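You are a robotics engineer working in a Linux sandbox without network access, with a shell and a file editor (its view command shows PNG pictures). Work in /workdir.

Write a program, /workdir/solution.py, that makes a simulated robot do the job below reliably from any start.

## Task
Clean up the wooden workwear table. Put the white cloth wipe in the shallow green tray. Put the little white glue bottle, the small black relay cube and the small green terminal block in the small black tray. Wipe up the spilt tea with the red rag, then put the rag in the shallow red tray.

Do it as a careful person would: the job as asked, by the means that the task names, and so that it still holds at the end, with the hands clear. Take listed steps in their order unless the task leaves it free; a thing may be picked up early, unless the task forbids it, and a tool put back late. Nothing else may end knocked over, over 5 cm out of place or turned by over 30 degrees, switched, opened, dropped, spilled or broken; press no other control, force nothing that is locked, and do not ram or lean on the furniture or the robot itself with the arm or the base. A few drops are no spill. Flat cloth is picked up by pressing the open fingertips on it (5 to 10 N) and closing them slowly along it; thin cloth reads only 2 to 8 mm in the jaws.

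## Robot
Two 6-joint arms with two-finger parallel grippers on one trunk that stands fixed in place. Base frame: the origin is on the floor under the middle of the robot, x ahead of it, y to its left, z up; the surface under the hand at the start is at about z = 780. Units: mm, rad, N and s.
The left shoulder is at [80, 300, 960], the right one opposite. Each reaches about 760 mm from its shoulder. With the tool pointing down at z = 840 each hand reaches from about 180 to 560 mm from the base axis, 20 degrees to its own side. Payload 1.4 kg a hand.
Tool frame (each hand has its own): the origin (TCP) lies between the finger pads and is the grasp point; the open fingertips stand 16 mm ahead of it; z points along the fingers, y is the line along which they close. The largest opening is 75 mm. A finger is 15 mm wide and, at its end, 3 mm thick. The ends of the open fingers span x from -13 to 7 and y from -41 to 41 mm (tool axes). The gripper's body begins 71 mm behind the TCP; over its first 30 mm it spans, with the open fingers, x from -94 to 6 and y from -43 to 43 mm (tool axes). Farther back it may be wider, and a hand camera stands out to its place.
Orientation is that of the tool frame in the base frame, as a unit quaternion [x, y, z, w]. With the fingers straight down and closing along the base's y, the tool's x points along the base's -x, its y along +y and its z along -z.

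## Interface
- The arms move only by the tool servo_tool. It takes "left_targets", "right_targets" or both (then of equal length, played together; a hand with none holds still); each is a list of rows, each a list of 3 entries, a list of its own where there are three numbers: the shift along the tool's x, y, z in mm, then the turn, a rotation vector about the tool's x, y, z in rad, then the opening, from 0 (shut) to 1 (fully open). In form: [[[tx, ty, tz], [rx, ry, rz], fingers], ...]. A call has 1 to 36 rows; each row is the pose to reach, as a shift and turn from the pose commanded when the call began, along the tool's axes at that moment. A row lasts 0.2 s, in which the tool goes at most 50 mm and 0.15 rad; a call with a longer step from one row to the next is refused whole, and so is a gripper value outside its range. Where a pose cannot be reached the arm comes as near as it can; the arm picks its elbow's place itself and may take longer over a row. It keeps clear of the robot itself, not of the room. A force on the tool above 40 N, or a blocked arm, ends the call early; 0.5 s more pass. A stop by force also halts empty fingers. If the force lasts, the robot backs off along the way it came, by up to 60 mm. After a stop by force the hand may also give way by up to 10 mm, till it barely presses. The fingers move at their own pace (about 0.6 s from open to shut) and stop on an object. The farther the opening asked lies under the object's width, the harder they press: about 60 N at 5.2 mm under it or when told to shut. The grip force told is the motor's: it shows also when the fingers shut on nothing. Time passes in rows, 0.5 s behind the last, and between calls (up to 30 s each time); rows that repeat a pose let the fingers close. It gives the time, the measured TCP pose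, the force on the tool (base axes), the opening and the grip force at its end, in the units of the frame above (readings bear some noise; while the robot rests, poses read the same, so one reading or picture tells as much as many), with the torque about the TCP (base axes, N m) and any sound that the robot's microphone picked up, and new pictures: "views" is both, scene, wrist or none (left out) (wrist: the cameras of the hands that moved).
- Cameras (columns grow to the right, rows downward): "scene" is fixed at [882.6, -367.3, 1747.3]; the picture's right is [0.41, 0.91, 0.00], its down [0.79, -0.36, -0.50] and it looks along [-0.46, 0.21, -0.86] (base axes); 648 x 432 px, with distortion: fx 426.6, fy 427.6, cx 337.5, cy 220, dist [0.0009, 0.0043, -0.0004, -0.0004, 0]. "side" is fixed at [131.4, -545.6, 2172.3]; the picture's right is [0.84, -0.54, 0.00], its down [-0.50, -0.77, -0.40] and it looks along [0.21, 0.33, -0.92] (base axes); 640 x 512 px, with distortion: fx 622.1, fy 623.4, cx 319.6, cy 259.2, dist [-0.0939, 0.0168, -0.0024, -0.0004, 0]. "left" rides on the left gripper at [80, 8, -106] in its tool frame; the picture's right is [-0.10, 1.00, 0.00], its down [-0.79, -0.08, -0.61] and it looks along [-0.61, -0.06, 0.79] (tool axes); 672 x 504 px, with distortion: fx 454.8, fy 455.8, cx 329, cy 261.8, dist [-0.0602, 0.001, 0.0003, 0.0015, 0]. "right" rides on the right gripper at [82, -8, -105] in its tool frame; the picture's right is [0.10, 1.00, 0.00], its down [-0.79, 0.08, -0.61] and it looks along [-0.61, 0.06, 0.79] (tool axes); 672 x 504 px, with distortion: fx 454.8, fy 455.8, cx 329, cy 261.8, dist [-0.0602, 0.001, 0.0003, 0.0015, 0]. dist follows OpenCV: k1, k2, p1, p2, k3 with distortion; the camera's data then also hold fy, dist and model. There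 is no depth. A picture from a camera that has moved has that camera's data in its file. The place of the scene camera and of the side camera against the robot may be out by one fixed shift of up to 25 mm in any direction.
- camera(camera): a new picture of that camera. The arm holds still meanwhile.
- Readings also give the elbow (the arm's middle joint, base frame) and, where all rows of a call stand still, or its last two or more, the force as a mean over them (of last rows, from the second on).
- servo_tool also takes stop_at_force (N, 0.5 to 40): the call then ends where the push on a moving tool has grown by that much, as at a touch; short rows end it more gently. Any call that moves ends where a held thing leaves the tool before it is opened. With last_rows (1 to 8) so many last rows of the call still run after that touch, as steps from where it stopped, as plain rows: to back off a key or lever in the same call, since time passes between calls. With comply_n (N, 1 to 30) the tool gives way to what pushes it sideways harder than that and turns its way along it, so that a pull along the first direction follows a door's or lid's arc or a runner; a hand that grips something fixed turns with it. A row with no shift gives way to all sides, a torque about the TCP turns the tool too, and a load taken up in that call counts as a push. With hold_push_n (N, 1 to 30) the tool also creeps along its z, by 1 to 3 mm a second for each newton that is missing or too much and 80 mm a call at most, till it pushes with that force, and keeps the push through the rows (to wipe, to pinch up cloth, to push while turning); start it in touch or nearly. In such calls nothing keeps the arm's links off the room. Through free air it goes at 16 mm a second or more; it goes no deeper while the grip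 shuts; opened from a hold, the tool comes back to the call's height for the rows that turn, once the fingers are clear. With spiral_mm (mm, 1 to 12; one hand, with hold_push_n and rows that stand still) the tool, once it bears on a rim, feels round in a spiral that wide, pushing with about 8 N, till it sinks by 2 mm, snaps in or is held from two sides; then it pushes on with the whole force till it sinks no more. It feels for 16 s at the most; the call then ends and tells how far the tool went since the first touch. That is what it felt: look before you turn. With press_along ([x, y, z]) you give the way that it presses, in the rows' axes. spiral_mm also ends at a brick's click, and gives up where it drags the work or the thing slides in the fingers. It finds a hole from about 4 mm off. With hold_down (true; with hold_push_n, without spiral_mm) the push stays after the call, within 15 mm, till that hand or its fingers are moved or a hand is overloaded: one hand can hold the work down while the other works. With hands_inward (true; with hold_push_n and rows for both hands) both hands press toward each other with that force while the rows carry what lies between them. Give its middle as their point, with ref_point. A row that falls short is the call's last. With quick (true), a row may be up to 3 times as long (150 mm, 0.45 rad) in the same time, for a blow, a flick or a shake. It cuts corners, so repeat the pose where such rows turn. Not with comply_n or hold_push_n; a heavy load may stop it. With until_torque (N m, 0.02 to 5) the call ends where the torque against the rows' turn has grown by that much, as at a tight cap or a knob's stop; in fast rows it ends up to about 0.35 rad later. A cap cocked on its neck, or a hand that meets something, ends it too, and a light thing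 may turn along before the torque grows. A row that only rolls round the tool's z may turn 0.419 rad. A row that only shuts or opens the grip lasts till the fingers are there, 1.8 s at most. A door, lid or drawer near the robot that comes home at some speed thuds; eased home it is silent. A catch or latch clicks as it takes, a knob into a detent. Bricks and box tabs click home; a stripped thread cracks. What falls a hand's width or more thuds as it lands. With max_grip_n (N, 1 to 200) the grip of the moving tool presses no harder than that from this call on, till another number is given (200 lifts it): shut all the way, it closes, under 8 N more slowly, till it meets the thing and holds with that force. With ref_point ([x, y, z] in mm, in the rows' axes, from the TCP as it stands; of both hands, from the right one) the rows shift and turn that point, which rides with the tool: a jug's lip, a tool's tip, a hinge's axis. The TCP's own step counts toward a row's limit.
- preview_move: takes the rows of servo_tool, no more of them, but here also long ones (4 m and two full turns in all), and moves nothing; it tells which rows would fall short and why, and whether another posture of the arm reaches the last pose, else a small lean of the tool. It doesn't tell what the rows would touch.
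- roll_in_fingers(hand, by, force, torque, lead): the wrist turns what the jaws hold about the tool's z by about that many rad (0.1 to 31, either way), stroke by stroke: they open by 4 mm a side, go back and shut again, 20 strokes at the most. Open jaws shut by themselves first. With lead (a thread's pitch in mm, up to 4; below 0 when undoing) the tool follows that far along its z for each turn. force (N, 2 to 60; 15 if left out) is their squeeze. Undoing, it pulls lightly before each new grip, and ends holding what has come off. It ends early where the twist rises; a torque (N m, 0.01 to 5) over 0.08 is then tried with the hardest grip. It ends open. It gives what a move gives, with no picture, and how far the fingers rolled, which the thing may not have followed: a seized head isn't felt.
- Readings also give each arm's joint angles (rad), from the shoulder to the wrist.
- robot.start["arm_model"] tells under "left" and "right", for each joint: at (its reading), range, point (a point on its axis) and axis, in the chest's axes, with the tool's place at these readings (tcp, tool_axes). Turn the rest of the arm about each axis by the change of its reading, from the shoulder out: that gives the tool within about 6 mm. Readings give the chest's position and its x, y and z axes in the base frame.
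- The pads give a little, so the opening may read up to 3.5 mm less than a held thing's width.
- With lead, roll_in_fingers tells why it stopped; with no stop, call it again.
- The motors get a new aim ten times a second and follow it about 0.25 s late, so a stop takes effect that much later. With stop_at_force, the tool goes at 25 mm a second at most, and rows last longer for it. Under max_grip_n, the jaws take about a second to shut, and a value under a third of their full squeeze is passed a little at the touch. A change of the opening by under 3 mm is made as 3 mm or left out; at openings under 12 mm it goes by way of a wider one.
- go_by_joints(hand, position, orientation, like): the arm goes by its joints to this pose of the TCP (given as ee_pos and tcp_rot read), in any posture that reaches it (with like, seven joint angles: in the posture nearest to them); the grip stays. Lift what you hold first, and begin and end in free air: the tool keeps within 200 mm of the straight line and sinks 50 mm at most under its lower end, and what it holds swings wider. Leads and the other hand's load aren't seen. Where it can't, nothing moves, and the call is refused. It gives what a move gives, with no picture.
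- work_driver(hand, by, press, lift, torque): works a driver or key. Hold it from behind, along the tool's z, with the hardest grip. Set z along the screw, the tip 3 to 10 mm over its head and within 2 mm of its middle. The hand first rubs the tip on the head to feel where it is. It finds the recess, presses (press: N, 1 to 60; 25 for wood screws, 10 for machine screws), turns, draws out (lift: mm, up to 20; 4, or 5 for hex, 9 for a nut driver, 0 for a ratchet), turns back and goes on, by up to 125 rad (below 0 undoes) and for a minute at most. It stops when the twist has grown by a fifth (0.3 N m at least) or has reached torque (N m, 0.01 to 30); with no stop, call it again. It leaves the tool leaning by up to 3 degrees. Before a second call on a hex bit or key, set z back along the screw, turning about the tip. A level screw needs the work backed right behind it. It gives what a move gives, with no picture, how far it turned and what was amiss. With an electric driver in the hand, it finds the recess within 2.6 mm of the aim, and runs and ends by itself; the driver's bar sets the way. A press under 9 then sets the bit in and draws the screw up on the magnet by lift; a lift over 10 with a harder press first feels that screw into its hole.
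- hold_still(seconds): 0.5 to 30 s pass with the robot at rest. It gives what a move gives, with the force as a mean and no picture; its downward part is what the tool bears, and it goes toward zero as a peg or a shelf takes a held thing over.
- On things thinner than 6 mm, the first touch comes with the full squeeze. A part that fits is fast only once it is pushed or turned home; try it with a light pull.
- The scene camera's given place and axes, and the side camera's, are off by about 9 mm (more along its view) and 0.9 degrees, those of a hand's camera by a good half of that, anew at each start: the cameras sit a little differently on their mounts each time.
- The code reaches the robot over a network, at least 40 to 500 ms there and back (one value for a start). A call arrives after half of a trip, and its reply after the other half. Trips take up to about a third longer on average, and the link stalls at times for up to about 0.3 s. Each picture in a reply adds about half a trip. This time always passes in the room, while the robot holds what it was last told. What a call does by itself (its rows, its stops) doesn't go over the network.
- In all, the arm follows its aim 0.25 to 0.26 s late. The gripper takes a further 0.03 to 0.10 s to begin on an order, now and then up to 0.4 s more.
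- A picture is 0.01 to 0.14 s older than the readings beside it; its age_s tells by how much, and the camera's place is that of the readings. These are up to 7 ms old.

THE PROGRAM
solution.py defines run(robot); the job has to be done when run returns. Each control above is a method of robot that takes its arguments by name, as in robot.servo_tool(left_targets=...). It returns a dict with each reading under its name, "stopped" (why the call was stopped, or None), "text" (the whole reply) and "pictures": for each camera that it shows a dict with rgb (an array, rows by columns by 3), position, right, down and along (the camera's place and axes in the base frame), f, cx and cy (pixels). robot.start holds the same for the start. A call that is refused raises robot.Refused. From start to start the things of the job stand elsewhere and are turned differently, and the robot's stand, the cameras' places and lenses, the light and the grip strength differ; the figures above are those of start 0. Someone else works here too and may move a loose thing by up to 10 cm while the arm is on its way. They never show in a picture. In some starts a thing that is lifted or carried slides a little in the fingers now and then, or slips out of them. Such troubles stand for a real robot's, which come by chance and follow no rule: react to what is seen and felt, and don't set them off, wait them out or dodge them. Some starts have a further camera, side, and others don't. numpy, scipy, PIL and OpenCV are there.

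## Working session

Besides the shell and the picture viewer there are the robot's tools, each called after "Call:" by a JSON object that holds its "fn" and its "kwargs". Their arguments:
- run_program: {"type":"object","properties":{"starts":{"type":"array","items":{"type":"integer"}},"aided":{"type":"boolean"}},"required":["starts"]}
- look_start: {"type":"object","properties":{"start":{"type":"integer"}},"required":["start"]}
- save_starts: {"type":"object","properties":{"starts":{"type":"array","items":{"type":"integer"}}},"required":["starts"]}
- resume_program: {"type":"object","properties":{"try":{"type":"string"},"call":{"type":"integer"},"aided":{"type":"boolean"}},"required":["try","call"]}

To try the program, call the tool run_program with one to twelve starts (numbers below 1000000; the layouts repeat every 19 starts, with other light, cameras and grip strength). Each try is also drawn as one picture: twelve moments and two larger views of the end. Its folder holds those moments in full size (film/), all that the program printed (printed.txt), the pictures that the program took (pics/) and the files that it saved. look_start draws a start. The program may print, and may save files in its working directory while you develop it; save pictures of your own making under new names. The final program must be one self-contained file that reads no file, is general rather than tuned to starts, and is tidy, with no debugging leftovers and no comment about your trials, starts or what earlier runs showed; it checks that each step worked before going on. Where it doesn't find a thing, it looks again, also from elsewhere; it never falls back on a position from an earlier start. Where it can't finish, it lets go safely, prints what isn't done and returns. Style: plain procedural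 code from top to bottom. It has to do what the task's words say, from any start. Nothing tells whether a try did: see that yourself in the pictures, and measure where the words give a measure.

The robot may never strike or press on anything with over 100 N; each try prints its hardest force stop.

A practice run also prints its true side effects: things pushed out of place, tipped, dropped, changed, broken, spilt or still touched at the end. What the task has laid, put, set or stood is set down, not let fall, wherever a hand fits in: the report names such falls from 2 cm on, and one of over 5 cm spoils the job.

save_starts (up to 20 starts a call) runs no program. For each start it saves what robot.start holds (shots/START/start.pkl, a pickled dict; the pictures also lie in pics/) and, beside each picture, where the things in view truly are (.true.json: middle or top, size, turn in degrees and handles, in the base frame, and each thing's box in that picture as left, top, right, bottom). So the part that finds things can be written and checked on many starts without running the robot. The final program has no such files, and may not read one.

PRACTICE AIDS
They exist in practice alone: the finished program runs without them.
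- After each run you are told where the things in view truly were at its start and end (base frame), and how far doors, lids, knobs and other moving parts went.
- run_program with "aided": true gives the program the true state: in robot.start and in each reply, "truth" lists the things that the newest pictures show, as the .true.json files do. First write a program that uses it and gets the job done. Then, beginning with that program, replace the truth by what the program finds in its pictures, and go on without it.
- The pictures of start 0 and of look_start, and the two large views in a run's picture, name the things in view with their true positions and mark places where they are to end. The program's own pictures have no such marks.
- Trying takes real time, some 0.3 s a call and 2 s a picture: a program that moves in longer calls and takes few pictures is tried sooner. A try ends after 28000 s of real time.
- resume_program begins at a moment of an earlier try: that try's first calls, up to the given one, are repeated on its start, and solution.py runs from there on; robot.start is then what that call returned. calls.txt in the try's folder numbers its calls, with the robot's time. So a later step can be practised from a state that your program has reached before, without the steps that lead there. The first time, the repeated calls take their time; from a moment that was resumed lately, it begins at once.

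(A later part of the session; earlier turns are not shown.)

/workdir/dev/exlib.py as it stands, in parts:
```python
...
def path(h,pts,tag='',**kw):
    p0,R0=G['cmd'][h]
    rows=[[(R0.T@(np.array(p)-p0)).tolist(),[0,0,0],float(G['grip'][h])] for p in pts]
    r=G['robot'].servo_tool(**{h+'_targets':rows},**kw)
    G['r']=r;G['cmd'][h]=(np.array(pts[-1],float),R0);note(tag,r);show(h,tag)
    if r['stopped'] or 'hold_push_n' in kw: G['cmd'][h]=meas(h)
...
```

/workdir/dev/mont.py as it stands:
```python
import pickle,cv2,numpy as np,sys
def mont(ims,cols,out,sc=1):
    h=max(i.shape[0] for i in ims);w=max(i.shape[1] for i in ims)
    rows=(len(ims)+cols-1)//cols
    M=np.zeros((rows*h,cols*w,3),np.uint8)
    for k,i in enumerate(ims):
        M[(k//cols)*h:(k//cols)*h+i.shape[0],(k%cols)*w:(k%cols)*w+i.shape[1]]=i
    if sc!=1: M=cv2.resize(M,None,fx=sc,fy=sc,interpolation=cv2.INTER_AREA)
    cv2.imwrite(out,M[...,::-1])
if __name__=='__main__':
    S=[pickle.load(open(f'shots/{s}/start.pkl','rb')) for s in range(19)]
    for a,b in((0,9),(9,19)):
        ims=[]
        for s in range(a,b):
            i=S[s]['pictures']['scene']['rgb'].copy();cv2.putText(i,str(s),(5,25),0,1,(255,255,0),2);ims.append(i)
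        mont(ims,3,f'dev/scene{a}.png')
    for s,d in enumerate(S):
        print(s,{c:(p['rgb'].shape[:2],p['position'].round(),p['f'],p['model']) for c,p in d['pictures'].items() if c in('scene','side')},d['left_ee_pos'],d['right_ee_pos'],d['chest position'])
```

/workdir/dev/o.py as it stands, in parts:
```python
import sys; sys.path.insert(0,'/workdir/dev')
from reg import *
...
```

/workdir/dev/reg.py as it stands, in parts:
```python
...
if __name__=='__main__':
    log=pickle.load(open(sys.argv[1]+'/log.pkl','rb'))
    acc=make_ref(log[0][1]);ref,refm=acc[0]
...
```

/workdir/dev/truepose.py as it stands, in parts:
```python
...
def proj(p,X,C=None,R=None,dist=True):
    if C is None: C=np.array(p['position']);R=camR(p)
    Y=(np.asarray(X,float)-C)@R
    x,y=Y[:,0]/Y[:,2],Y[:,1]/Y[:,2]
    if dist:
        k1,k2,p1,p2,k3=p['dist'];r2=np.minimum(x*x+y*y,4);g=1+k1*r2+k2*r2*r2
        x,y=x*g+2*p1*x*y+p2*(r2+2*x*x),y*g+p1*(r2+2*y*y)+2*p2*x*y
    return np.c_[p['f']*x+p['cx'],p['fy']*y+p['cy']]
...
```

Call:
{"fn": "run_program", "kwargs": {"starts": [1,2,3,4], "aided": true}}

```text
start 1: the program ran to its end; ended at 92 s after 45 calls; force stops 0; side effects: none; picture: runs/003_start1/film.png
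truly, at the start (base frame, mm): white wipe middle [400.0, -282.0, 781.0], its own corners [[501.0, -331.0, 781.0], [499.0, -331.0, 783.0], [301.0, -326.0, 782.0], [301.0, -329.0, 781.0]], 52% lying open; green pass tray top [396.0, -126.0, 783.0], turned 8.0 degrees; glue bottle middle [303.0, -464.0, 827.0], turned -2.0 degrees; black parts tray middle [627.0, -90.0, 800.0], turned 83.0 degrees; relay middle [491.0, -386.0, 793.0], turned -17.0 degrees; four-way terminal block middle [635.0, -344.0, 789.0], turned -68.0 degrees; shop rag middle [448.0, 291.0, 781.0], its own corners [[587.0, 184.0, 782.0], [558.0, 421.0, 784.0], [318.0, 395.0, 782.0], [346.0, 157.0, 781.0]], 100% lying open; red reject tray middle [390.0, 50.0, 791.0], turned -180.0 degrees; green pass tray middle [396.0, -126.0, 791.0], turned 8.0 degrees
truly, at the end (base frame, mm): white wipe middle [400.0, -111.0, 796.0], its own corners [[461.0, -111.0, 785.0], [491.0, -144.0, 785.0], [304.0, -126.0, 785.0], [353.0, -127.0, 789.0]], 36% lying open; green pass tray top [396.0, -126.0, 783.0], turned 8.0 degrees; glue bottle middle [303.0, -464.0, 827.0], turned -2.0 degrees; black parts tray middle [627.0, -90.0, 800.0], turned 83.0 degrees; relay middle [491.0, -386.0, 793.0], turned -17.0 degrees; four-way terminal block middle [635.0, -344.0, 789.0], turned -68.0 degrees; shop rag middle [418.0, 47.0, 802.0], its own corners [[410.0, 7.0, 787.0], [513.0, 91.0, 792.0], [393.0, 85.0, 785.0], [371.0, 39.0, 785.0]], 27% lying open; red reject tray middle [390.0, 50.0, 791.0], turned -180.0 degrees; green pass tray middle [396.0, -126.0, 791.0], turned 8.0 degrees
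ed; the commanded pose now lies on the row's line, as far along as the tool got"]
push           t=65.4 pos [577.3  88.8 803.8] err [ 5.4 -2.2 -1.5] [-0.1 -0.6  0.1] F [-11.0, 4.4, 1.3] gap 2.7 47.2 stop None
   TEXT ['t: 65.4', "left joints allow a turn about the tool's z of: [2.094, -2.094]"]
wipe           t=73.3 pos [613.6  68.7 797.2] err [ 36.3 -20.1  -6.6] [-3.  -4.5 -0.5] F [-13.6, 6.1, 9.2] gap 2.7 48.1 stop None
   TRUTH {'name': 'shop rag', 'centre': [613.0, 64.0, 791.0], 'corners': [[524.0, 62.0, 788.0], [638.0, 1.0, 795.0], [700.0, 52.0, 784.0], [558.0, 144.0, 789.0]], 'top_z': 823.0, 'own_corners': [[555.0, 39.0, 784.0], [700.0, 52.0, 784.0], [535.0, 104.0, 781.0], [579.0, 52.0, 781.0]], 'lies_open': 0.28}
lift           t=74.7 pos [601.3  75.6 804. ] err [-12.3   6.9 -38.2] [2.3 4.4 0.2] F [-9.3, 4.3, 0.0] gap 2.7 47.7 stop None
reset          t=75.7 pos [569.2  90.  834.2] err [ 0.2 -1.  -5.8] [-0.2  0.5  0.3] F [11.1, -4.8, -0.4] gap 2.7 47.9 stop None
high           t=77.9 pos [569.   92.  990.4] err [ 0.   1.  -9.6] [0.1 1.1 0.3] F [-7.1, 2.4, -4.6] gap 2.7 47.6 stop None
over           t=80.6 pos [408.5  57.  993. ] err [18.5  7.  -7. ] [-0.7 -2.8 -0.1] F [6.4, -3.2, 2.4] gap 2.7 48.1 stop None
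   TRUTH {'name': 'shop rag', 'centre': [412.0, 56.0, 929.0], 'corners': [[324.0, 59.0, 902.0], [434.0, -12.0, 914.0], [480.0, 72.0, 873.0], [384.0, 118.0, 905.0]], 'top_z': 995.0, 'own_corners': [[411.0, 8.0, 861.0], [480.0, 72.0, 873.0], [388.0, 75.0, 862.0], [369.0, 39.0, 846.0]], 'lies_open': 0.2}
down           t=82.6 pos [409.6  55.3 943.1] err [19.6  5.3 -6.9] [-0.6 -2.7 -0.1] F [5.9, -3.6, 2.8] gap 2.7 47.3 stop None
down           t=85.8 pos [417.6  48.7 829.9] err [27.6 -1.3  4.9] [-1.6 -4.   0. ] F [0.4, -0.2, 1.7] gap 2.7 47.7 stop None
open           t=87.5 pos [416.9  49.2 827.6] err [26.9 -0.8  2.6] [-1.7 -3.5 -0. ] F [-3.3, 2.1, 0.1] gap 30.0 0.1 stop None
up             t=89.3 pos [408.4  54.5 939.1] err [ 18.4   4.5 -10.9] [-0.6 -2.1 -0.2] F [0.0, 1.1, -2.1] gap 30.0 0.1 stop None
               t=91.6 pos [347.8 401.9 988.9] err [ 17.8   1.9 -11.1] [-0.8 -3.5  0.2] F [0.0, -0.6, 0.0] gap 74.9 0.2 stop None
   TRUTH {'name': 'shop rag', 'centre': [418.0, 47.0, 802.0], 'corners': [[327.0, 70.0, 791.0], [456.0, -27.0, 805.0], [513.0, 91.0, 792.0], [387.0, 111.0, 789.0]], 'top_z': 837.0, 'own_corners': [[410.0, 7.0, 787.0], [513.0, 91.0, 792.0], [393.0, 85.0, 785.0], [371.0, 39.0, 785.0]], 'lies_open': 0.27}
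real 510.5367226600647

start 2: the program ran to its end; ended at 92 s after 45 calls; force stops 0; side effects: none; picture: runs/003_start2/film.png
truly, at the start (base frame, mm): white wipe middle [400.0, -282.0, 781.0], its own corners [[501.0, -331.0, 781.0], [499.0, -331.0, 783.0], [301.0, -326.0, 782.0], [301.0, -329.0, 781.0]], 52% lying open; green pass tray top [346.0, -128.0, 783.0], turned -5.0 degrees; glue bottle middle [400.0, -442.0, 827.0], turned 134.0 degrees; black parts tray middle [714.0, -211.0, 800.0], turned -55.0 degrees; relay middle [564.0, -473.0, 793.0], turned -85.0 degrees; four-way terminal block middle [621.0, -336.0, 789.0], turned 22.0 degrees; shop rag middle [448.0, 291.0, 781.0], its own corners [[587.0, 184.0, 782.0], [558.0, 421.0, 784.0], [318.0, 395.0, 782.0], [346.0, 157.0, 781.0]], 100% lying open; red reject tray middle [390.0, 50.0, 791.0], turned -180.0 degrees; green pass tray middle [346.0, -128.0, 791.0], turned -5.0 degrees
truly, at the end (base frame, mm): white wipe middle [342.0, -147.0, 800.0], its own corners [[350.0, -170.0, 785.0], [366.0, -188.0, 785.0], [328.0, -188.0, 785.0], [331.0, -178.0, 785.0]], 22% lying open; green pass tray top [346.0, -128.0, 783.0], turned -5.0 degrees; glue bottle middle [400.0, -442.0, 827.0], turned 134.0 degrees; black parts tray middle [714.0, -211.0, 800.0], turned -55.0 degrees; relay middle [564.0, -473.0, 793.0], turned -85.0 degrees; four-way terminal block middle [621.0, -336.0, 789.0], turned 22.0 degrees; shop rag middle [456.0, 66.0, 803.0], its own corners [[525.0, 65.0, 784.0], [484.0, 66.0, 812.0], [448.0, 71.0, 785.0], [439.0, 73.0, 785.0]], 19% lying open; red reject tray middle [390.0, 50.0, 791.0], turned -180.0 degrees; green pass tray middle [346.0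, -128.0, 791.0], turned -5.0 degrees
d pose now lies on the row's line, as far along as the tool got"]
push           t=70.9 pos [578.3  87.3 806.8] err [ 4.8 -2.8 -1.6] [-0.2 -0.4 -0.1] F [-6.5, 2.6, 4.0] gap 2.0 50.1 stop None
   TEXT ['t: 70.9', "left joints allow a turn about the tool's z of: [2.094, -2.094]"]
wipe           t=74.1 pos [626.5  49.  829.3] err [ 48.2 -38.3  22.5] [-2.4 -5.2 -0.1] F [-7.2, 1.8, 11.5] gap 2.0 50.0 stop None
   TRUTH {'name': 'shop rag', 'centre': [615.0, 53.0, 792.0], 'corners': [[545.0, 30.0, 781.0], [652.0, -11.0, 787.0], [688.0, 80.0, 783.0], [562.0, 123.0, 790.0]], 'top_z': 819.0, 'own_corners': [[647.0, 57.0, 781.0], [637.0, 55.0, 785.0], [541.0, 98.0, 781.0], [580.0, 65.0, 786.0]], 'lies_open': 0.22}
lift           t=75.2 pos [615.2  54.1 804.7] err [-11.3   5.1 -69.6] [1.6 3.6 0.1] F [-6.3, 0.7, 6.5] gap 2.0 50.1 stop None
reset          t=76.4 pos [565.8  90.4 833.4] err [-3.2 -0.6 -6.6] [0.3 1.4 0.4] F [13.4, -6.2, 0.8] gap 2.0 49.7 stop None
high           t=78.6 pos [568.4  90.2 989. ] err [ -0.6  -0.8 -11. ] [0.3 1.2 0.1] F [2.6, -1.1, -1.3] gap 2.0 50.2 stop None
over           t=80.5 pos [480.1  60.9 999.3] err [65.1 10.9 -0.7] [ -5.3 -12.1  -0.8] F [6.6, -2.9, 1.6] gap 2.0 49.7 stop None
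   TRUTH {'name': 'shop rag', 'centre': [486.0, 69.0, 918.0], 'corners': [[401.0, 82.0, 880.0], [528.0, 8.0, 878.0], [535.0, 76.0, 858.0], [454.0, 128.0, 891.0]], 'top_z': 1001.0, 'own_corners': [[535.0, 76.0, 858.0], [511.0, 69.0, 879.0], [449.0, 83.0, 849.0], [445.0, 82.0, 820.0]], 'lies_open': 0.16}
down           t=82.6 pos [477.6  62.1 945.8] err [62.6 12.1 -4.2] [-3.8 -9.3 -0.7] F [9.8, -5.5, 2.8] gap 2.0 50.5 stop None
down           t=86.2 pos [429.4  53.2 816.4] err [89.4  3.2 -8.6] [ -4.3 -10.2  -0.7] F [3.3, -0.8, 0.4] gap 2.0 49.4 stop None
open           t=88.1 pos [426.8  54.1 813.3] err [ 86.8   4.1 -11.7] [ -4.1 -10.2  -0.8] F [0.8, 0.8, -0.1] gap 30.4 0.0 stop None
up             t=89.9 pos [404.   61.7 929.2] err [ 64.   11.7 -20.8] [-3.6 -9.1 -1. ] F [4.8, -2.8, 0.3] gap 30.4 0.0 stop None
               t=92.1 pos [391.7 411.5 961. ] err [ 61.7  11.5 -39. ] [ -3.4 -10.4  -0.6] F [-6.1, -3.5, -4.0] gap 75.2 0.1 stop None
   TRUTH {'name': 'shop rag', 'centre': [456.0, 66.0, 803.0], 'corners': [[403.0, 39.0, 810.0], [520.0, 9.0, 794.0], [530.0, 80.0, 798.0], [409.0, 107.0, 795.0]], 'top_z': 836.0, 'own_corners': [[525.0, 65.0, 784.0], [484.0, 66.0, 812.0], [448.0, 71.0, 785.0], [439.0, 73.0, 785.0]], 'lies_open': 0.19}
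real 484.8834488391876

start 3: the program ran to its end; ended at 84 s after 44 calls; force stops 0; side effects: none; picture: runs/003_start3/film.png
truly, at the start (base frame, mm): white wipe middle [400.0, -282.0, 781.0], its own corners [[501.0, -331.0, 781.0], [499.0, -331.0, 783.0], [301.0, -326.0, 782.0], [301.0, -329.0, 781.0]], 52% lying open; green pass tray top [399.0, -113.0, 783.0], turned 1.0 degrees; glue bottle middle [386.0, -363.0, 827.0], turned -112.0 degrees; black parts tray middle [611.0, -179.0, 800.0], turned 33.0 degrees; relay middle [323.0, -394.0, 793.0], turned 84.0 degrees; four-way terminal block middle [598.0, -384.0, 789.0], turned 15.0 degrees; shop rag middle [448.0, 291.0, 781.0], its own corners [[587.0, 184.0, 782.0], [558.0, 421.0, 784.0], [318.0, 395.0, 782.0], [346.0, 157.0, 781.0]], 100% lying open; red reject tray middle [390.0, 50.0, 791.0], turned -180.0 degrees; green pass tray middle [399.0, -113.0, 791.0], turned 1.0 degrees
truly, at the end (base frame, mm): white wipe middle [404.0, -207.0, 793.0], its own corners [[472.0, -271.0, 781.0], [486.0, -266.0, 783.0], [357.0, -199.0, 781.0], [364.0, -205.0, 781.0]], 33% lying open; green pass tray top [399.0, -113.0, 783.0], turned 1.0 degrees; glue bottle middle [386.0, -363.0, 827.0], turned -112.0 degrees; black parts tray middle [611.0, -179.0, 800.0], turned 33.0 degrees; relay middle [323.0, -394.0, 793.0], turned 84.0 degrees; four-way terminal block middle [598.0, -384.0, 789.0], turned 15.0 degrees; shop rag middle [411.0, 60.0, 802.0], its own corners [[448.0, 60.0, 786.0], [481.0, 111.0, 785.0], [351.0, 95.0, 785.0], [353.0, 47.0, 789.0]], 22% lying open; red reject tray middle [390.0, 50.0, 791.0], turned -180.0 degrees
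ommanded pose now lies on the row's line, as far along as the tool got"]
push           t=56.4 pos [573.3  91.1 817.8] err [ 3.1 -1.8 -5.8] [ 0.   0.2 -0. ] F [-7.6, 3.2, 1.0] gap 2.9 54.7 stop None
   TEXT ['t: 56.4', "left joints allow a turn about the tool's z of: [2.094, -2.094]"]
wipe           t=64.3 pos [604.6  72.8 802.5] err [ 31.3 -18.3 -15.3] [-2.1 -3.  -0.7] F [-13.9, 5.6, 8.1] gap 2.9 55.6 stop None
   TRUTH {'name': 'shop rag', 'centre': [594.0, 106.0, 790.0], 'corners': [[486.0, 82.0, 781.0], [668.0, 72.0, 793.0], [695.0, 111.0, 790.0], [521.0, 188.0, 782.0]], 'top_z': 816.0, 'own_corners': [[605.0, 97.0, 781.0], [622.0, 192.0, 781.0], [521.0, 188.0, 782.0], [486.0, 82.0, 781.0]], 'lies_open': 0.37}
lift           t=66.0 pos [598.8  76.3 815.6] err [ -5.8   3.5 -31.9] [1.6 2.3 0.3] F [-2.0, 0.8, -0.1] gap 2.9 54.7 stop None
reset          t=67.0 pos [571.   87.9 839.2] err [ 2.  -3.1 -0.8] [-0.2 -0.  -0. ] F [12.3, -5.2, 1.8] gap 2.9 54.6 stop None
high           t=69.5 pos [569.6  91.5 991.7] err [ 0.6  0.5 -8.3] [0.3 0.7 0.4] F [5.3, -2.3, -0.3] gap 2.9 54.9 stop None
over           t=72.3 pos [410.6  53.5 992.8] err [20.6  3.5 -7.2] [-1.2 -3.3 -0.1] F [-2.3, 1.8, -2.3] gap 2.9 54.6 stop None
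   TRUTH {'name': 'shop rag', 'centre': [411.0, 61.0, 928.0], 'corners': [[332.0, 41.0, 906.0], [469.0, 6.0, 930.0], [491.0, 36.0, 922.0], [362.0, 126.0, 908.0]], 'top_z': 992.0, 'own_corners': [[449.0, 57.0, 854.0], [465.0, 71.0, 861.0], [346.0, 97.0, 862.0], [364.0, 50.0, 850.0]], 'lies_open': 0.17}
down           t=74.5 pos [409.4  54.2 942.5] err [19.4  4.2 -7.5] [-0.7 -2.6 -0.1] F [7.3, -4.4, 2.0] gap 2.9 54.7 stop None
down           t=77.8 pos [417.5  49.2 829.7] err [27.5 -0.8  4.7] [-1.7 -3.9  0.1] F [-0.2, 0.7, 1.9] gap 2.9 54.9 stop None
open           t=79.7 pos [416.1  49.9 826.2] err [26.1 -0.1  1.2] [-1.6 -3.2  0. ] F [-4.5, 2.6, -0.2] gap 29.5 0.0 stop None
up             t=81.5 pos [408.4  54.9 939.9] err [ 18.4   4.9 -10.1] [-0.6 -2.  -0.3] F [-2.5, 1.2, -3.1] gap 29.5 0.1 stop None
               t=83.8 pos [348.6 404.  988.2] err [ 18.6   4.  -11.8] [-0.8 -3.6 -0.2] F [-2.0, -2.2, -0.9] gap 75.0 0.1 stop None
   TRUTH {'name': 'shop rag', 'centre': [411.0, 60.0, 802.0], 'corners': [[326.0, 99.0, 785.0], [337.0, 55.0, 788.0], [488.0, 20.0, 803.0], [481.0, 111.0, 785.0]], 'top_z': 833.0, 'own_corners': [[448.0, 60.0, 786.0], [481.0, 111.0, 785.0], [351.0, 95.0, 785.0], [353.0, 47.0, 789.0]], 'lies_open': 0.22}
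real 479.5161392688751

start 4: the program crashed; ended at 76 s after 35 calls; force stops 0; side effects: spare wipe on the floor; shop rag is still touched; picture: runs/003_start4/film.png
truly, at the start (base frame, mm): white wipe middle [450.0, -282.0, 781.0], its own corners [[551.0, -331.0, 781.0], [549.0, -331.0, 783.0], [351.0, -326.0, 782.0], [351.0, -329.0, 781.0]], 52% lying open; green pass tray top [440.0, -120.0, 783.0], turned 180.0 degrees; glue bottle middle [437.0, -510.0, 827.0], turned -66.0 degrees; black parts tray middle [666.0, -231.0, 800.0], turned -25.0 degrees; relay middle [540.0, -425.0, 793.0], turned -105.0 degrees; four-way terminal block middle [606.0, -427.0, 789.0], turned -46.0 degrees; shop rag middle [498.0, 291.0, 781.0], its own corners [[637.0, 184.0, 782.0], [608.0, 421.0, 784.0], [368.0, 395.0, 782.0], [396.0, 157.0, 781.0]], 100% lying open; red reject tray middle [410.0, 37.0, 791.0], turned -171.0 degrees; green pass tray middle [440.0, -120.0, 791.0], turned 180.0 degrees
truly, at the end (base frame, mm): white wipe middle [270.0, -253.0, 10.0], its own corners [[271.0, -297.0, 1.0], [316.0, -318.0, 2.0], [262.0, -300.0, 1.0], [281.0, -296.0, 6.0]], 27% lying open; green pass tray top [440.0, -120.0, 783.0], turned 180.0 degrees; glue bottle middle [437.0, -510.0, 827.0], turned -66.0 degrees; black parts tray middle [666.0, -231.0, 800.0], turned -25.0 degrees; relay middle [540.0, -425.0, 793.0], turned -105.0 degrees; four-way terminal block middle [606.0, -427.0, 789.0], turned -46.0 degrees; shop rag middle [628.0, 105.0, 790.0], its own corners [[702.0, 116.0, 783.0], [658.0, 141.0, 784.0], [606.0, 161.0, 781.0], [591.0, 50.0, 781.0]], 25% lying open; red reject tray middle [410.0, 37.0, 791.0], turned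 -171.0 degrees; green pass tray middle [440.0, -120.0, 791.0], turned 180.0 degrees
.8, -1.8] gap 2.6 55.7 stop None
   TRUTH {'name': 'shop rag', 'centre': [642.0, 103.0, 828.0], 'corners': [[558.0, 101.0, 800.0], [666.0, 31.0, 811.0], [722.0, 123.0, 834.0], [605.0, 160.0, 781.0]], 'top_z': 899.0, 'own_corners': [[701.0, 115.0, 781.0], [656.0, 142.0, 781.0], [605.0, 160.0, 781.0], [591.0, 50.0, 781.0]], 'lies_open': 0.22}
touch          t=72.0 pos [615.1 111.6 810.1] err [-3.9 20.6 40.1] [0.  0.7 0.2] F [7.2, -3.0, -0.2] gap 2.6 55.0 stop stopped in row 3 (left hand): the force on the tool changed by as much as was asked; the commanded pose now lies on the row's line, as far along as the tool got
   TEXT ['t: 72.0', "left joints allow a turn about the tool's z of: [2.094, -2.094]", "stopped in row 3 (left hand): the force on the tool changed by as much as was asked; the commanded pose now lies on the row's line, as far along as the tool got"]
push           t=73.6 pos [629.6 106.3 823.2] err [14.5 -5.3 13.1] [-1.2 -3.6  0.1] F [-3.9, 0.8, 2.4] gap 2.6 55.6 stop None
   TEXT ['t: 73.6', "left joints allow a turn about the tool's z of: [0.349, -0.524]"]
wipe           t=74.6 pos [630.5 107.1 820.7] err [ 0.9  0.8 -2.5] [-0.   0.   0.1] F [-4.0, 1.7, 2.2] gap 2.6 55.2 stop None
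   TRUTH {'name': 'shop rag', 'centre': [627.0, 106.0, 791.0], 'corners': [[539.0, 113.0, 789.0], [632.0, 34.0, 790.0], [719.0, 111.0, 781.0], [642.0, 161.0, 792.0]], 'top_z': 820.0, 'own_corners': [[701.0, 115.0, 783.0], [658.0, 141.0, 784.0], [606.0, 161.0, 781.0], [591.0, 50.0, 781.0]], 'lies_open': 0.25}
lift           t=76.1 pos [635.7 105.2 835.6] err [  5.2  -1.9 -30.1] [-0.6 -1.9 -0. ] F [-3.1, 1.6, 5.4] gap 2.6 55.1 stop None
real 415.7793002128601
Traceback (most recent call last):
  File "solution.py", line 102, in run
    move(h,meas(h)[0]+[0,0,45],step=15,tag='lift');reset(h,[*tea,840],Rt)
                                                   ~~~~~^^^^^^^^^^^^^^^^^
  File "solution.py", line 49, in reset
    r=G['robot'].go_by_joints(hand=h,position=p.tolist(),orientation=Ro.from_matrix(R).as_quat().tolist())
Refused: it found no way there; nothing moved
```

```bash
cd /workdir; cat > dev/lm.py <<'E'
import sys,pickle; sys.path.insert(0,'/workdir/dev')
from mont import *
from truepose import proj
# crop helper on logs
def crop(p,c,half=260,out=300):
    u=proj(p,[c])[0];s=half*p['f']/np.linalg.norm(np.array(c)-p['position'])
    M=np.array([[out/2/s,0,out/2-u[0]*out/2/s],[0,out/2/s,out/2-u[1]*out/2/s]])
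    return cv2.warpAffine(p['rgb'],M,(out,out),flags=cv2.INTER_CUBIC)
def lab(i,t): i=np.ascontiguousarray(i);cv2.putText(i,t,(3,16),0,.55,(255,255,0),2);return i
def load(d): return pickle.load(open(d+'/log.pkl','rb'))
E
python3 - <<'E'
import sys; sys.path.insert(0,'dev')
from lm import *
ims=[]
for s in (1,2,3,4):
    L=load(f'runs/003_start{s}');row=[]
    for tag,r,cmd in L:
        P=r.get('pictures',{})
        if 'right' in P and tag in('pinch','high','up'): row.append(lab(cv2.resize(P['right']['rgb'][:450,111:561],(300,300),interpolation=cv2.INTER_AREA),f'{s} {tag}'))
        if 'right' in P and tag in('high','over','down'): row.append(lab(crop(P['scene'],[400,-200,860]),f'{s} {tag}'))
    ims+=row[:6]
mont(ims,6,'dev/m.png')
E
for s in 2 3 4; do grep -v -E 'TEXT|TRUTH' runs/003_start$s/printed.txt | sed -n 2,17p | cut -c1-150 | grep -E 'touch|push|pinch|lift|reset|high|down'; echo; done
```

```text
touch          t=8.9 pos [ 400.2 -248.7  798.4] err [ 0.2  1.3 28.4] [ 0.1 -0.1  0. ] F [0.0, -0.4, 0.3] gap 58.0 0.1 stop stopped in row 7 (right han
push           t=10.8 pos [ 402.4 -249.   796.7] err [ 2.2 -0.3 -1.7] [ 0.  -0.6 -0.2] F [0.4, 1.0, 6.9] gap 58.0 0.6 stop None
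pinch          t=20.6 pos [ 403.5 -250.6  796.2] err [ 1.1 -1.6 -0.5] [-0.8 -0.3 -0.2] F [-1.3, 0.2, 10.6] gap 6.8 16.0 stop None
lift           t=21.9 pos [ 397.1 -252.2  820.1] err [ -6.4  -1.6 -21.1] [0.2 1.6 0.2] F [0.5, 1.3, -2.4] gap 6.4 15.0 stop None
reset          t=22.7 pos [ 397.1 -251.7  834.8] err [-2.9 -1.7 -5.2] [-0.5  0.6 -0.2] F [0.0, 0.8, -3.0] gap 6.4 15.5 stop None
high           t=25.1 pos [ 398.9 -251.2 1006.1] err [-1.1 -1.2 -3.9] [-0.6  0.4 -0.2] F [-4.4, -1.1, -3.9] gap 6.4 15.1 stop None
down           t=29.4 pos [ 346.9 -128.9  980.9] err [ 0.9 -0.9  0.9] [0.  0.  0.4] F [2.6, 0.9, 1.6] gap 6.8 14.7 stop None
down           t=33.4 pos [ 348.1 -126.7  817.3] err [2.1 1.3 5.3] [ 0.5 -0.7  0.1] F [-2.7, -1.9, 2.1] gap 6.4 15.1 stop None

touch          t=5.8 pos [ 401.6 -276.4  798.3] err [ 1.6  0.6 28.3] [ 0.1 -0.5  0. ] F [-4.2, 1.0, 0.1] gap 60.1 0.1 stop stopped in row 6 (right han
push           t=7.2 pos [ 402.2 -275.9  796.6] err [ 0.6  0.5 -1.7] [ 0.1 -0.1  0.1] F [0.4, -0.6, 10.4] gap 60.1 0.1 stop None
pinch          t=16.1 pos [ 403.9 -275.4  795.3] err [ 1.7  0.5 -1.3] [ 0.3 -0.2  0. ] F [-3.0, -0.7, 21.5] gap 5.1 6.7 stop None
lift           t=17.6 pos [ 397.7 -275.4  799.1] err [ -6.2   0.  -41.2] [-0.2  1.5  0.1] F [-1.2, -0.3, -2.2] gap 3.4 55.2 stop None
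reset          t=18.4 pos [ 397.3 -275.7  834.6] err [-2.7  1.3 -5.4] [0.3 0.8 0.2] F [-0.1, -0.4, -1.3] gap 3.4 54.9 stop None
high           t=20.9 pos [ 398.9 -274.6 1005.4] err [ -1.1   2.4 -14.6] [0.5 0.1 0.3] F [-7.4, -0.7, -3.9] gap 3.4 55.0 stop None
down           t=24.1 pos [ 399.  -212.8  974.5] err [  0.  -99.8 -15.5] [ 0.5  0.  -0.7] F [4.5, 0.4, 1.5] gap 3.4 55.0 stop None
down           t=28.4 pos [ 402.4 -211.8  803.2] err [  3.4 -98.8  -8.8] [ 0.7 -1.3 -0.5] F [-3.2, -1.3, 2.4] gap 3.4 55.6 stop None

touch          t=9.8 pos [ 363.6 -281.   797.7] err [ 1.6  1.  27.7] [-0.1 -0.6 -0.1] F [-4.3, -0.9, 0.7] gap 59.0 0.1 stop stopped in row 6 (right ha
push           t=11.4 pos [ 365.8 -281.5  796.3] err [ 2.2 -0.5 -1.4] [-0.1 -0.4 -0.1] F [-4.6, 0.2, 6.6] gap 58.8 0.1 stop None
pinch          t=25.5 pos [ 379.8 -282.5  795.4] err [14.  -1.  -0.9] [-0.8 -2.9  0.2] F [0.0, 0.1, 10.2] gap 4.9 12.2 stop None
lift           t=27.1 pos [ 362.  -284.4  819.3] err [-17.8  -1.9 -21.1] [0.2 4.3 0.1] F [-0.7, 1.4, -2.5] gap 4.4 9.2 stop None
reset          t=28.1 pos [ 359.9 -283.8  836.4] err [-2.1 -1.8 -3.6] [-0.7  0.4  0.2] F [0.4, 0.0, -2.4] gap 4.4 9.5 stop None
high           t=30.8 pos [ 361.9 -283.5 1028.8] err [-0.1 -1.5 -1.2] [-0.6 -0.3  0.1] F [-3.8, -0.6, -3.4] gap 4.4 8.9 stop None
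down           t=34.4 pos [ 383.1 -261.2  999.2] err [-126.9 -141.2   -0.8] [-0.6  0.   0.2] F [-0.8, -0.5, -0.5] gap 4.4 9.5 stop None
down           t=39.9 pos [ 249.9 -261.4  813. ] err [-125.1 -141.4    1. ] [-0.2 -0.6  0.2] F [1.0, -0.6, 0.6] gap 4.4 9.2 stop None
```

View /workdir/dev/m.png

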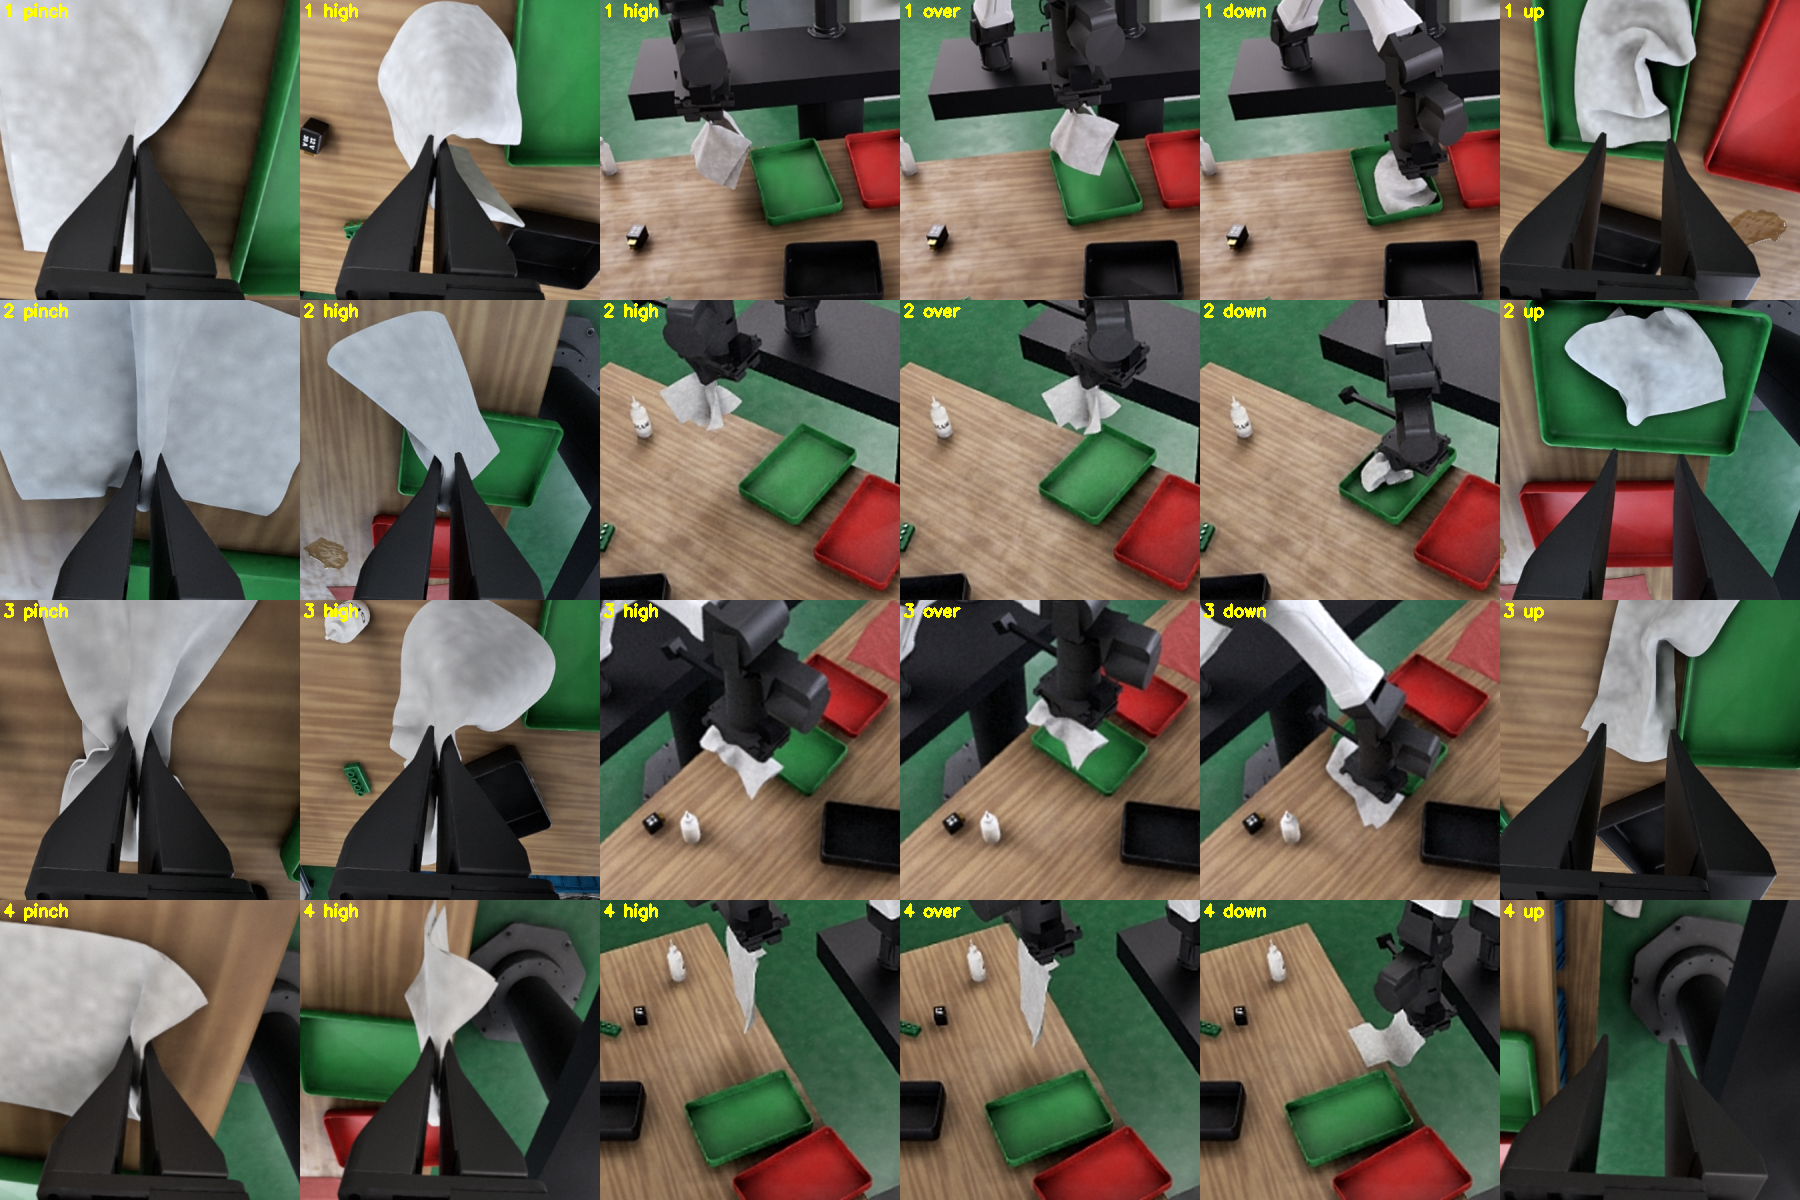

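```bash
cd /workdir; python3 - <<'E'
import sys; sys.path.insert(0,'dev')
from lm import *
ims=[]
for s in (1,2,3):
    L=load(f'runs/003_start{s}');row=[];seen=False
    for tag,r,cmd in L[1:]:
        P=r.get('pictures',{})
        if 'left' in P and tag in('pinch','wipe','high','up'): row.append(lab(cv2.resize(P['left']['rgb'][:450,111:561],(270,270),interpolation=cv2.INTER_AREA),f'{s} {tag}'))
        if 'left' in P and 'scene' in P: row.append(lab(crop(P['scene'],[500,120,840],260,270),f'{s} {tag}'))
    row.append(lab(crop(L[-1][1]['pictures']['side'],[500,80,780],200,270),'end'))
    row=row[:6]+row[-8:] if len(row)>14 else row+[row[0]*0]*(14-len(row))
    ims+=row
mont(ims,7,'dev/m.png')
E
grep -v -E 'TEXT|TRUTH' runs/003_start1/printed.txt | sed -n 17,32p | cut -c1-140
```

```text
near           t=42.5 pos [448.7 295.1 819.9] err [0.7 4.1 4.9] [ 0.6 -0.6  0.6] F [0.6, -0.3, 1.3] gap 74.9 0.1 stop None
touch          t=44.4 pos [446.8 295.4 797.6] err [-1.2  4.4 27.6] [ 0.6 -0.2  0.6] F [-1.4, -0.6, 0.6] gap 74.9 0.1 stop stopped in row 6 (
push           t=45.7 pos [447.2 295.4 797. ] err [ 0.4  0.  -0.6] [ 0.  -0.2  0.1] F [3.4, -0.8, 4.9] gap 74.9 0.0 stop None
pinch          t=50.9 pos [448.  293.7 796.3] err [ 0.8 -1.7 -0.7] [-0.2 -0.2 -0.2] F [-2.5, -0.7, 8.3] gap 3.0 47.4 stop None
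lift           t=52.2 pos [441.5 293.6 809.6] err [ -6.5  -0.1 -31.7] [-0.   2.1  0. ] F [-1.4, 0.4, -3.0] gap 2.7 47.7 stop None
reset          t=53.0 pos [445.3 292.4 833.1] err [-2.7  1.4 -6.9] [0.1 0.7 0.5] F [0.7, 0.3, -2.3] gap 2.7 47.7 stop None
high           t=55.2 pos [446.9 291.1 992.3] err [-1.1  0.1 -7.7] [-0.   1.3  0.2] F [-5.2, 0.7, -4.6] gap 2.7 47.9 stop None
over           t=58.8 pos [ 567.1   93.4 1000.7] err [-1.9  2.4  0.7] [-0.1  0.3  0.6] F [1.8, -0.3, 0.7] gap 2.7 47.9 stop None
down           t=61.9 pos [569.1  91.1 825.3] err [0.1 0.1 5.3] [-0.  -0.2  0.5] F [-11.8, 5.9, 1.0] gap 2.7 47.8 stop None
touch          t=64.0 pos [571.9  91.  805.3] err [ 2.9  0.  35.3] [-0.3 -0.7  0.7] F [1.5, -0.4, 0.3] gap 2.7 47.6 stop stopped in row 7 (l
push           t=65.4 pos [577.3  88.8 803.8] err [ 5.4 -2.2 -1.5] [-0.1 -0.6  0.1] F [-11.0, 4.4, 1.3] gap 2.7 47.2 stop None
wipe           t=73.3 pos [613.6  68.7 797.2] err [ 36.3 -20.1  -6.6] [-3.  -4.5 -0.5] F [-13.6, 6.1, 9.2] gap 2.7 48.1 stop None
lift           t=74.7 pos [601.3  75.6 804. ] err [-12.3   6.9 -38.2] [2.3 4.4 0.2] F [-9.3, 4.3, 0.0] gap 2.7 47.7 stop None
reset          t=75.7 pos [569.2  90.  834.2] err [ 0.2 -1.  -5.8] [-0.2  0.5  0.3] F [11.1, -4.8, -0.4] gap 2.7 47.9 stop None
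high           t=77.9 pos [569.   92.  990.4] err [ 0.   1.  -9.6] [0.1 1.1 0.3] F [-7.1, 2.4, -4.6] gap 2.7 47.6 stop None
over           t=80.6 pos [408.5  57.  993. ] err [18.5  7.  -7. ] [-0.7 -2.8 -0.1] F [6.4, -3.2, 2.4] gap 2.7 48.1 stop None
```

View /workdir/dev/m.png

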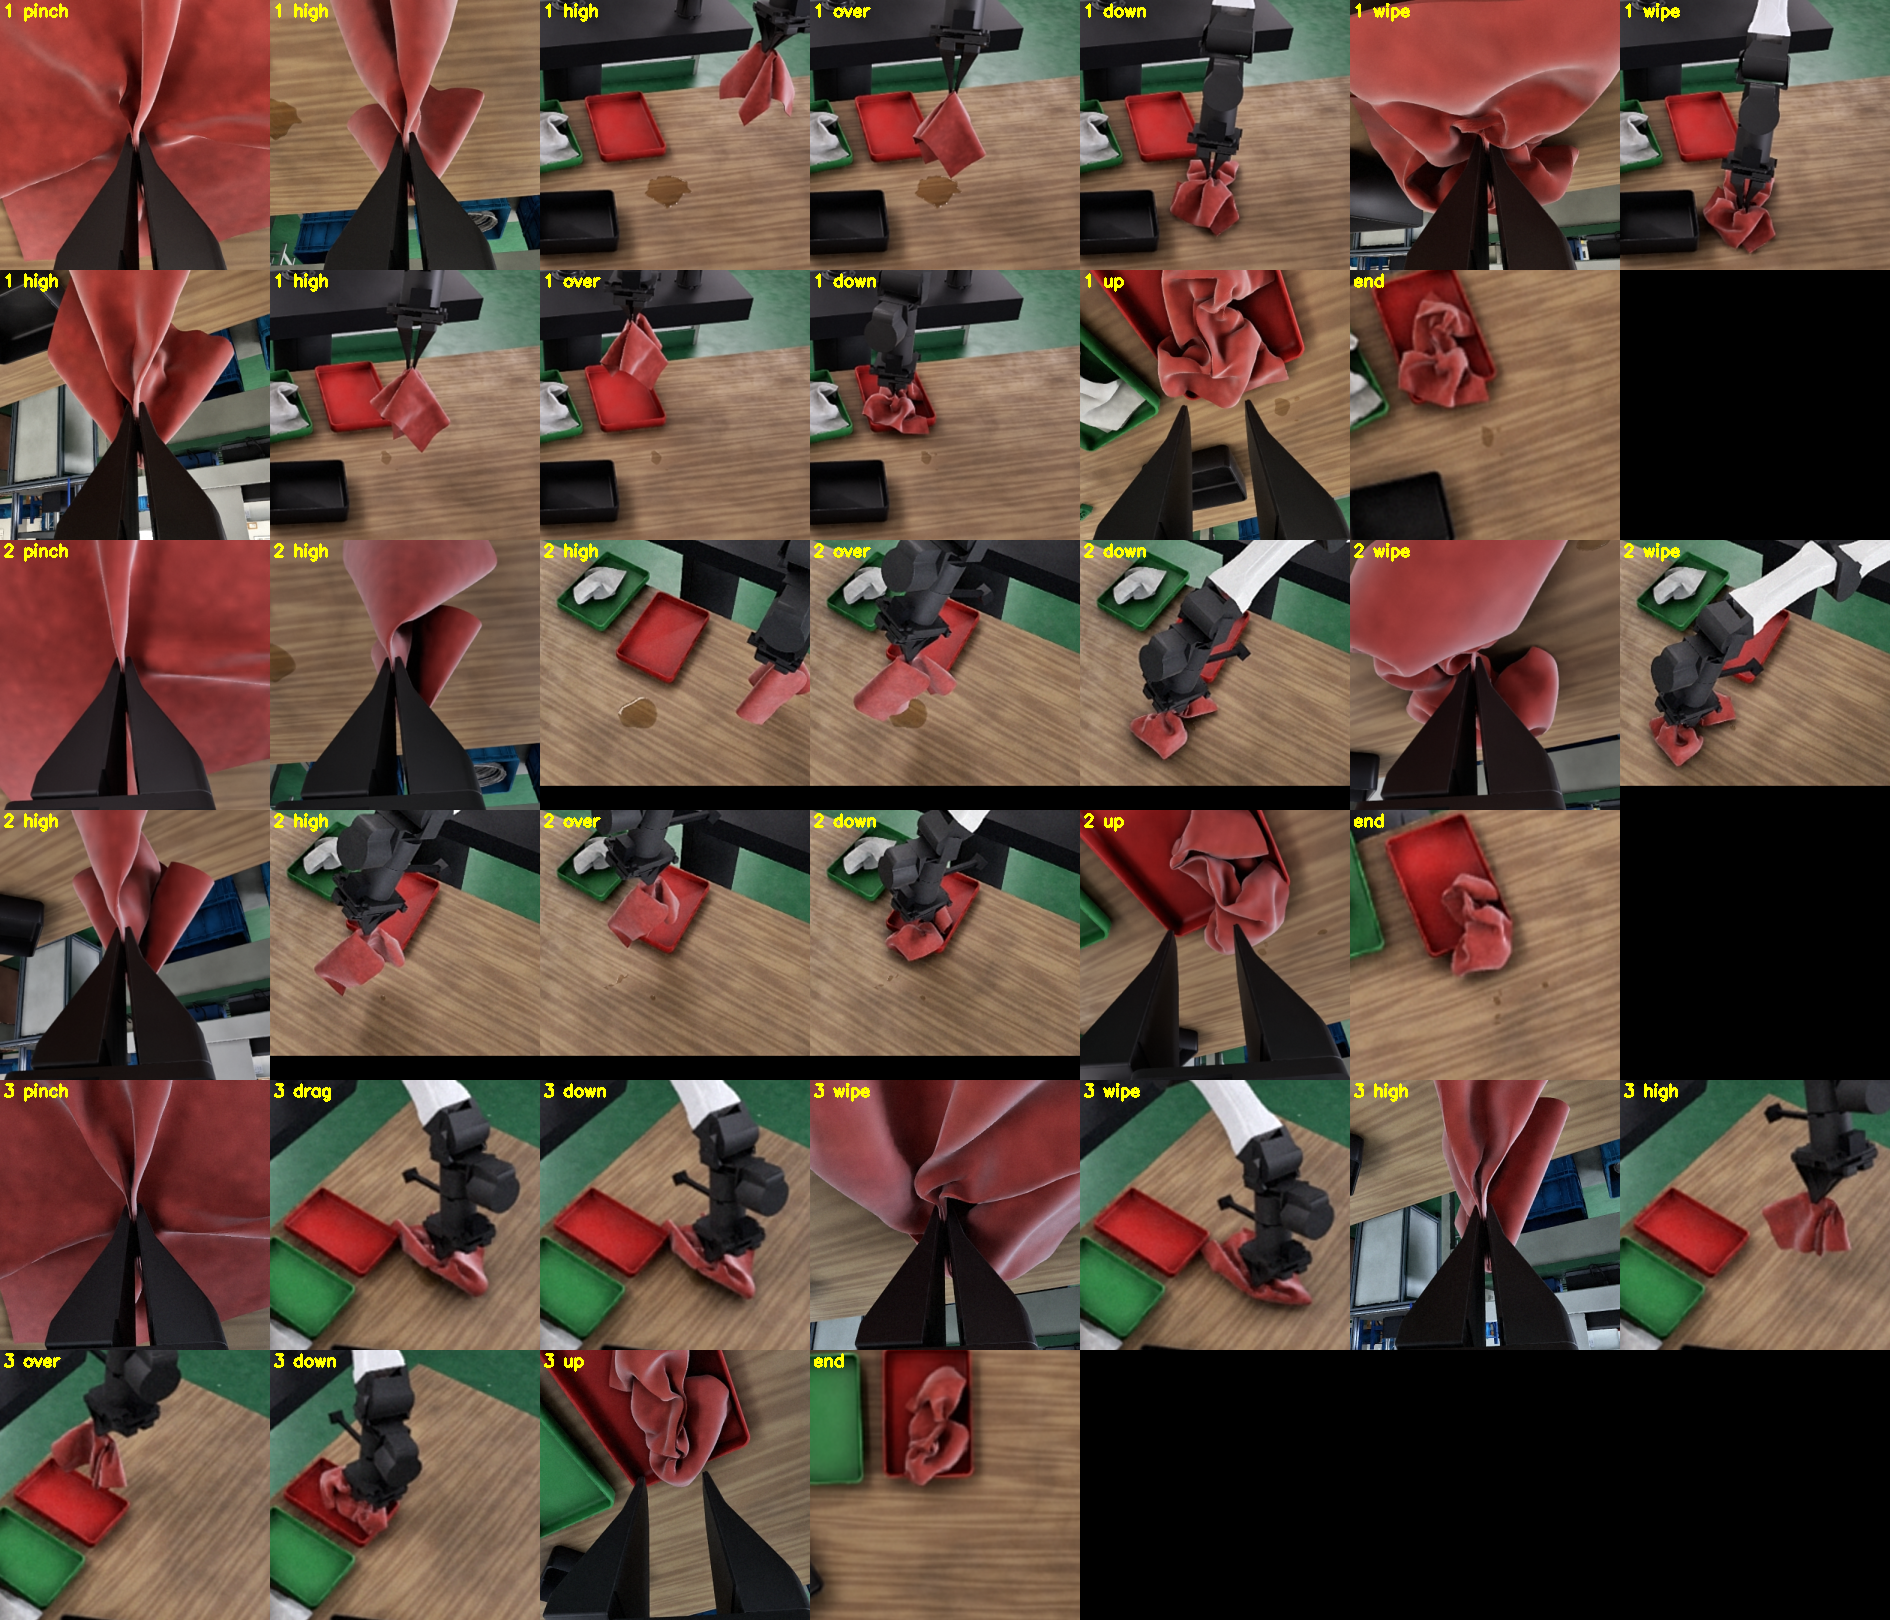

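Call:
{"fn": "save_starts", "kwargs": {"starts": [19,20,21,22,23,24,25,26,27,28,29,30,31,32,33,34,35,36,37,38]}}

```text
shots/19: start.pkl, pics/000_scene.true.json, pics/000_right.true.json, pics/000_left.true.json, pics/000_side.true.json
shots/20: start.pkl, pics/000_scene.true.json, pics/000_right.true.json, pics/000_left.true.json, pics/000_side.true.json
shots/21: start.pkl, pics/000_scene.true.json, pics/000_right.true.json, pics/000_left.true.json, pics/000_side.true.json
shots/22: start.pkl, pics/000_scene.true.json, pics/000_right.true.json, pics/000_left.true.json, pics/000_side.true.json
shots/23: start.pkl, pics/000_scene.true.json, pics/000_right.true.json, pics/000_left.true.json, pics/000_side.true.json
shots/24: start.pkl, pics/000_scene.true.json, pics/000_right.true.json, pics/000_left.true.json, pics/000_side.true.json
shots/25: start.pkl, pics/000_scene.true.json, pics/000_right.true.json, pics/000_left.true.json, pics/000_side.true.json
shots/26: start.pkl, pics/000_scene.true.json, pics/000_right.true.json, pics/000_left.true.json, pics/000_side.true.json
shots/27: start.pkl, pics/000_scene.true.json, pics/000_right.true.json, pics/000_left.true.json, pics/000_side.true.json
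shots/28: start.pkl, pics/000_scene.true.json, pics/000_right.true.json, pics/000_left.true.json, pics/000_side.true.json
shots/29: start.pkl, pics/000_scene.true.json, pics/000_right.true.json, pics/000_left.true.json, pics/000_side.true.json
shots/30: start.pkl, pics/000_scene.true.json, pics/000_right.true.json, pics/000_left.true.json, pics/000_side.true.json
shots/31: start.pkl, pics/000_scene.true.json, pics/000_right.true.json, pics/000_left.true.json, pics/000_side.true.json
shots/32: start.pkl, pics/000_scene.true.json, pics/000_right.true.json, pics/000_left.true.json, pics/000_side.true.json
shots/33: start.pkl, pics/000_scene.true.json, pics/000_right.true.json, pics/000_left.true.json, pics/000_side.true.json
shots/34: start.pkl, pics/000_scene.true.json, pics/000_right.true.json, pics/000_left.true.json, pics/000_side.true.json
shots/35: start.pkl, pics/000_scene.true.json, pics/000_right.true.json, pics/000_left.true.json, pics/000_side.true.json
shots/36: start.pkl, pics/000_scene.true.json, pics/000_right.true.json, pics/000_left.true.json, pics/000_side.true.json
shots/37: start.pkl, pics/000_scene.true.json, pics/000_right.true.json, pics/000_left.true.json, pics/000_side.true.json
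shots/38: start.pkl, pics/000_scene.true.json, pics/000_right.true.json, pics/000_left.true.json, pics/000_side.true.json
```

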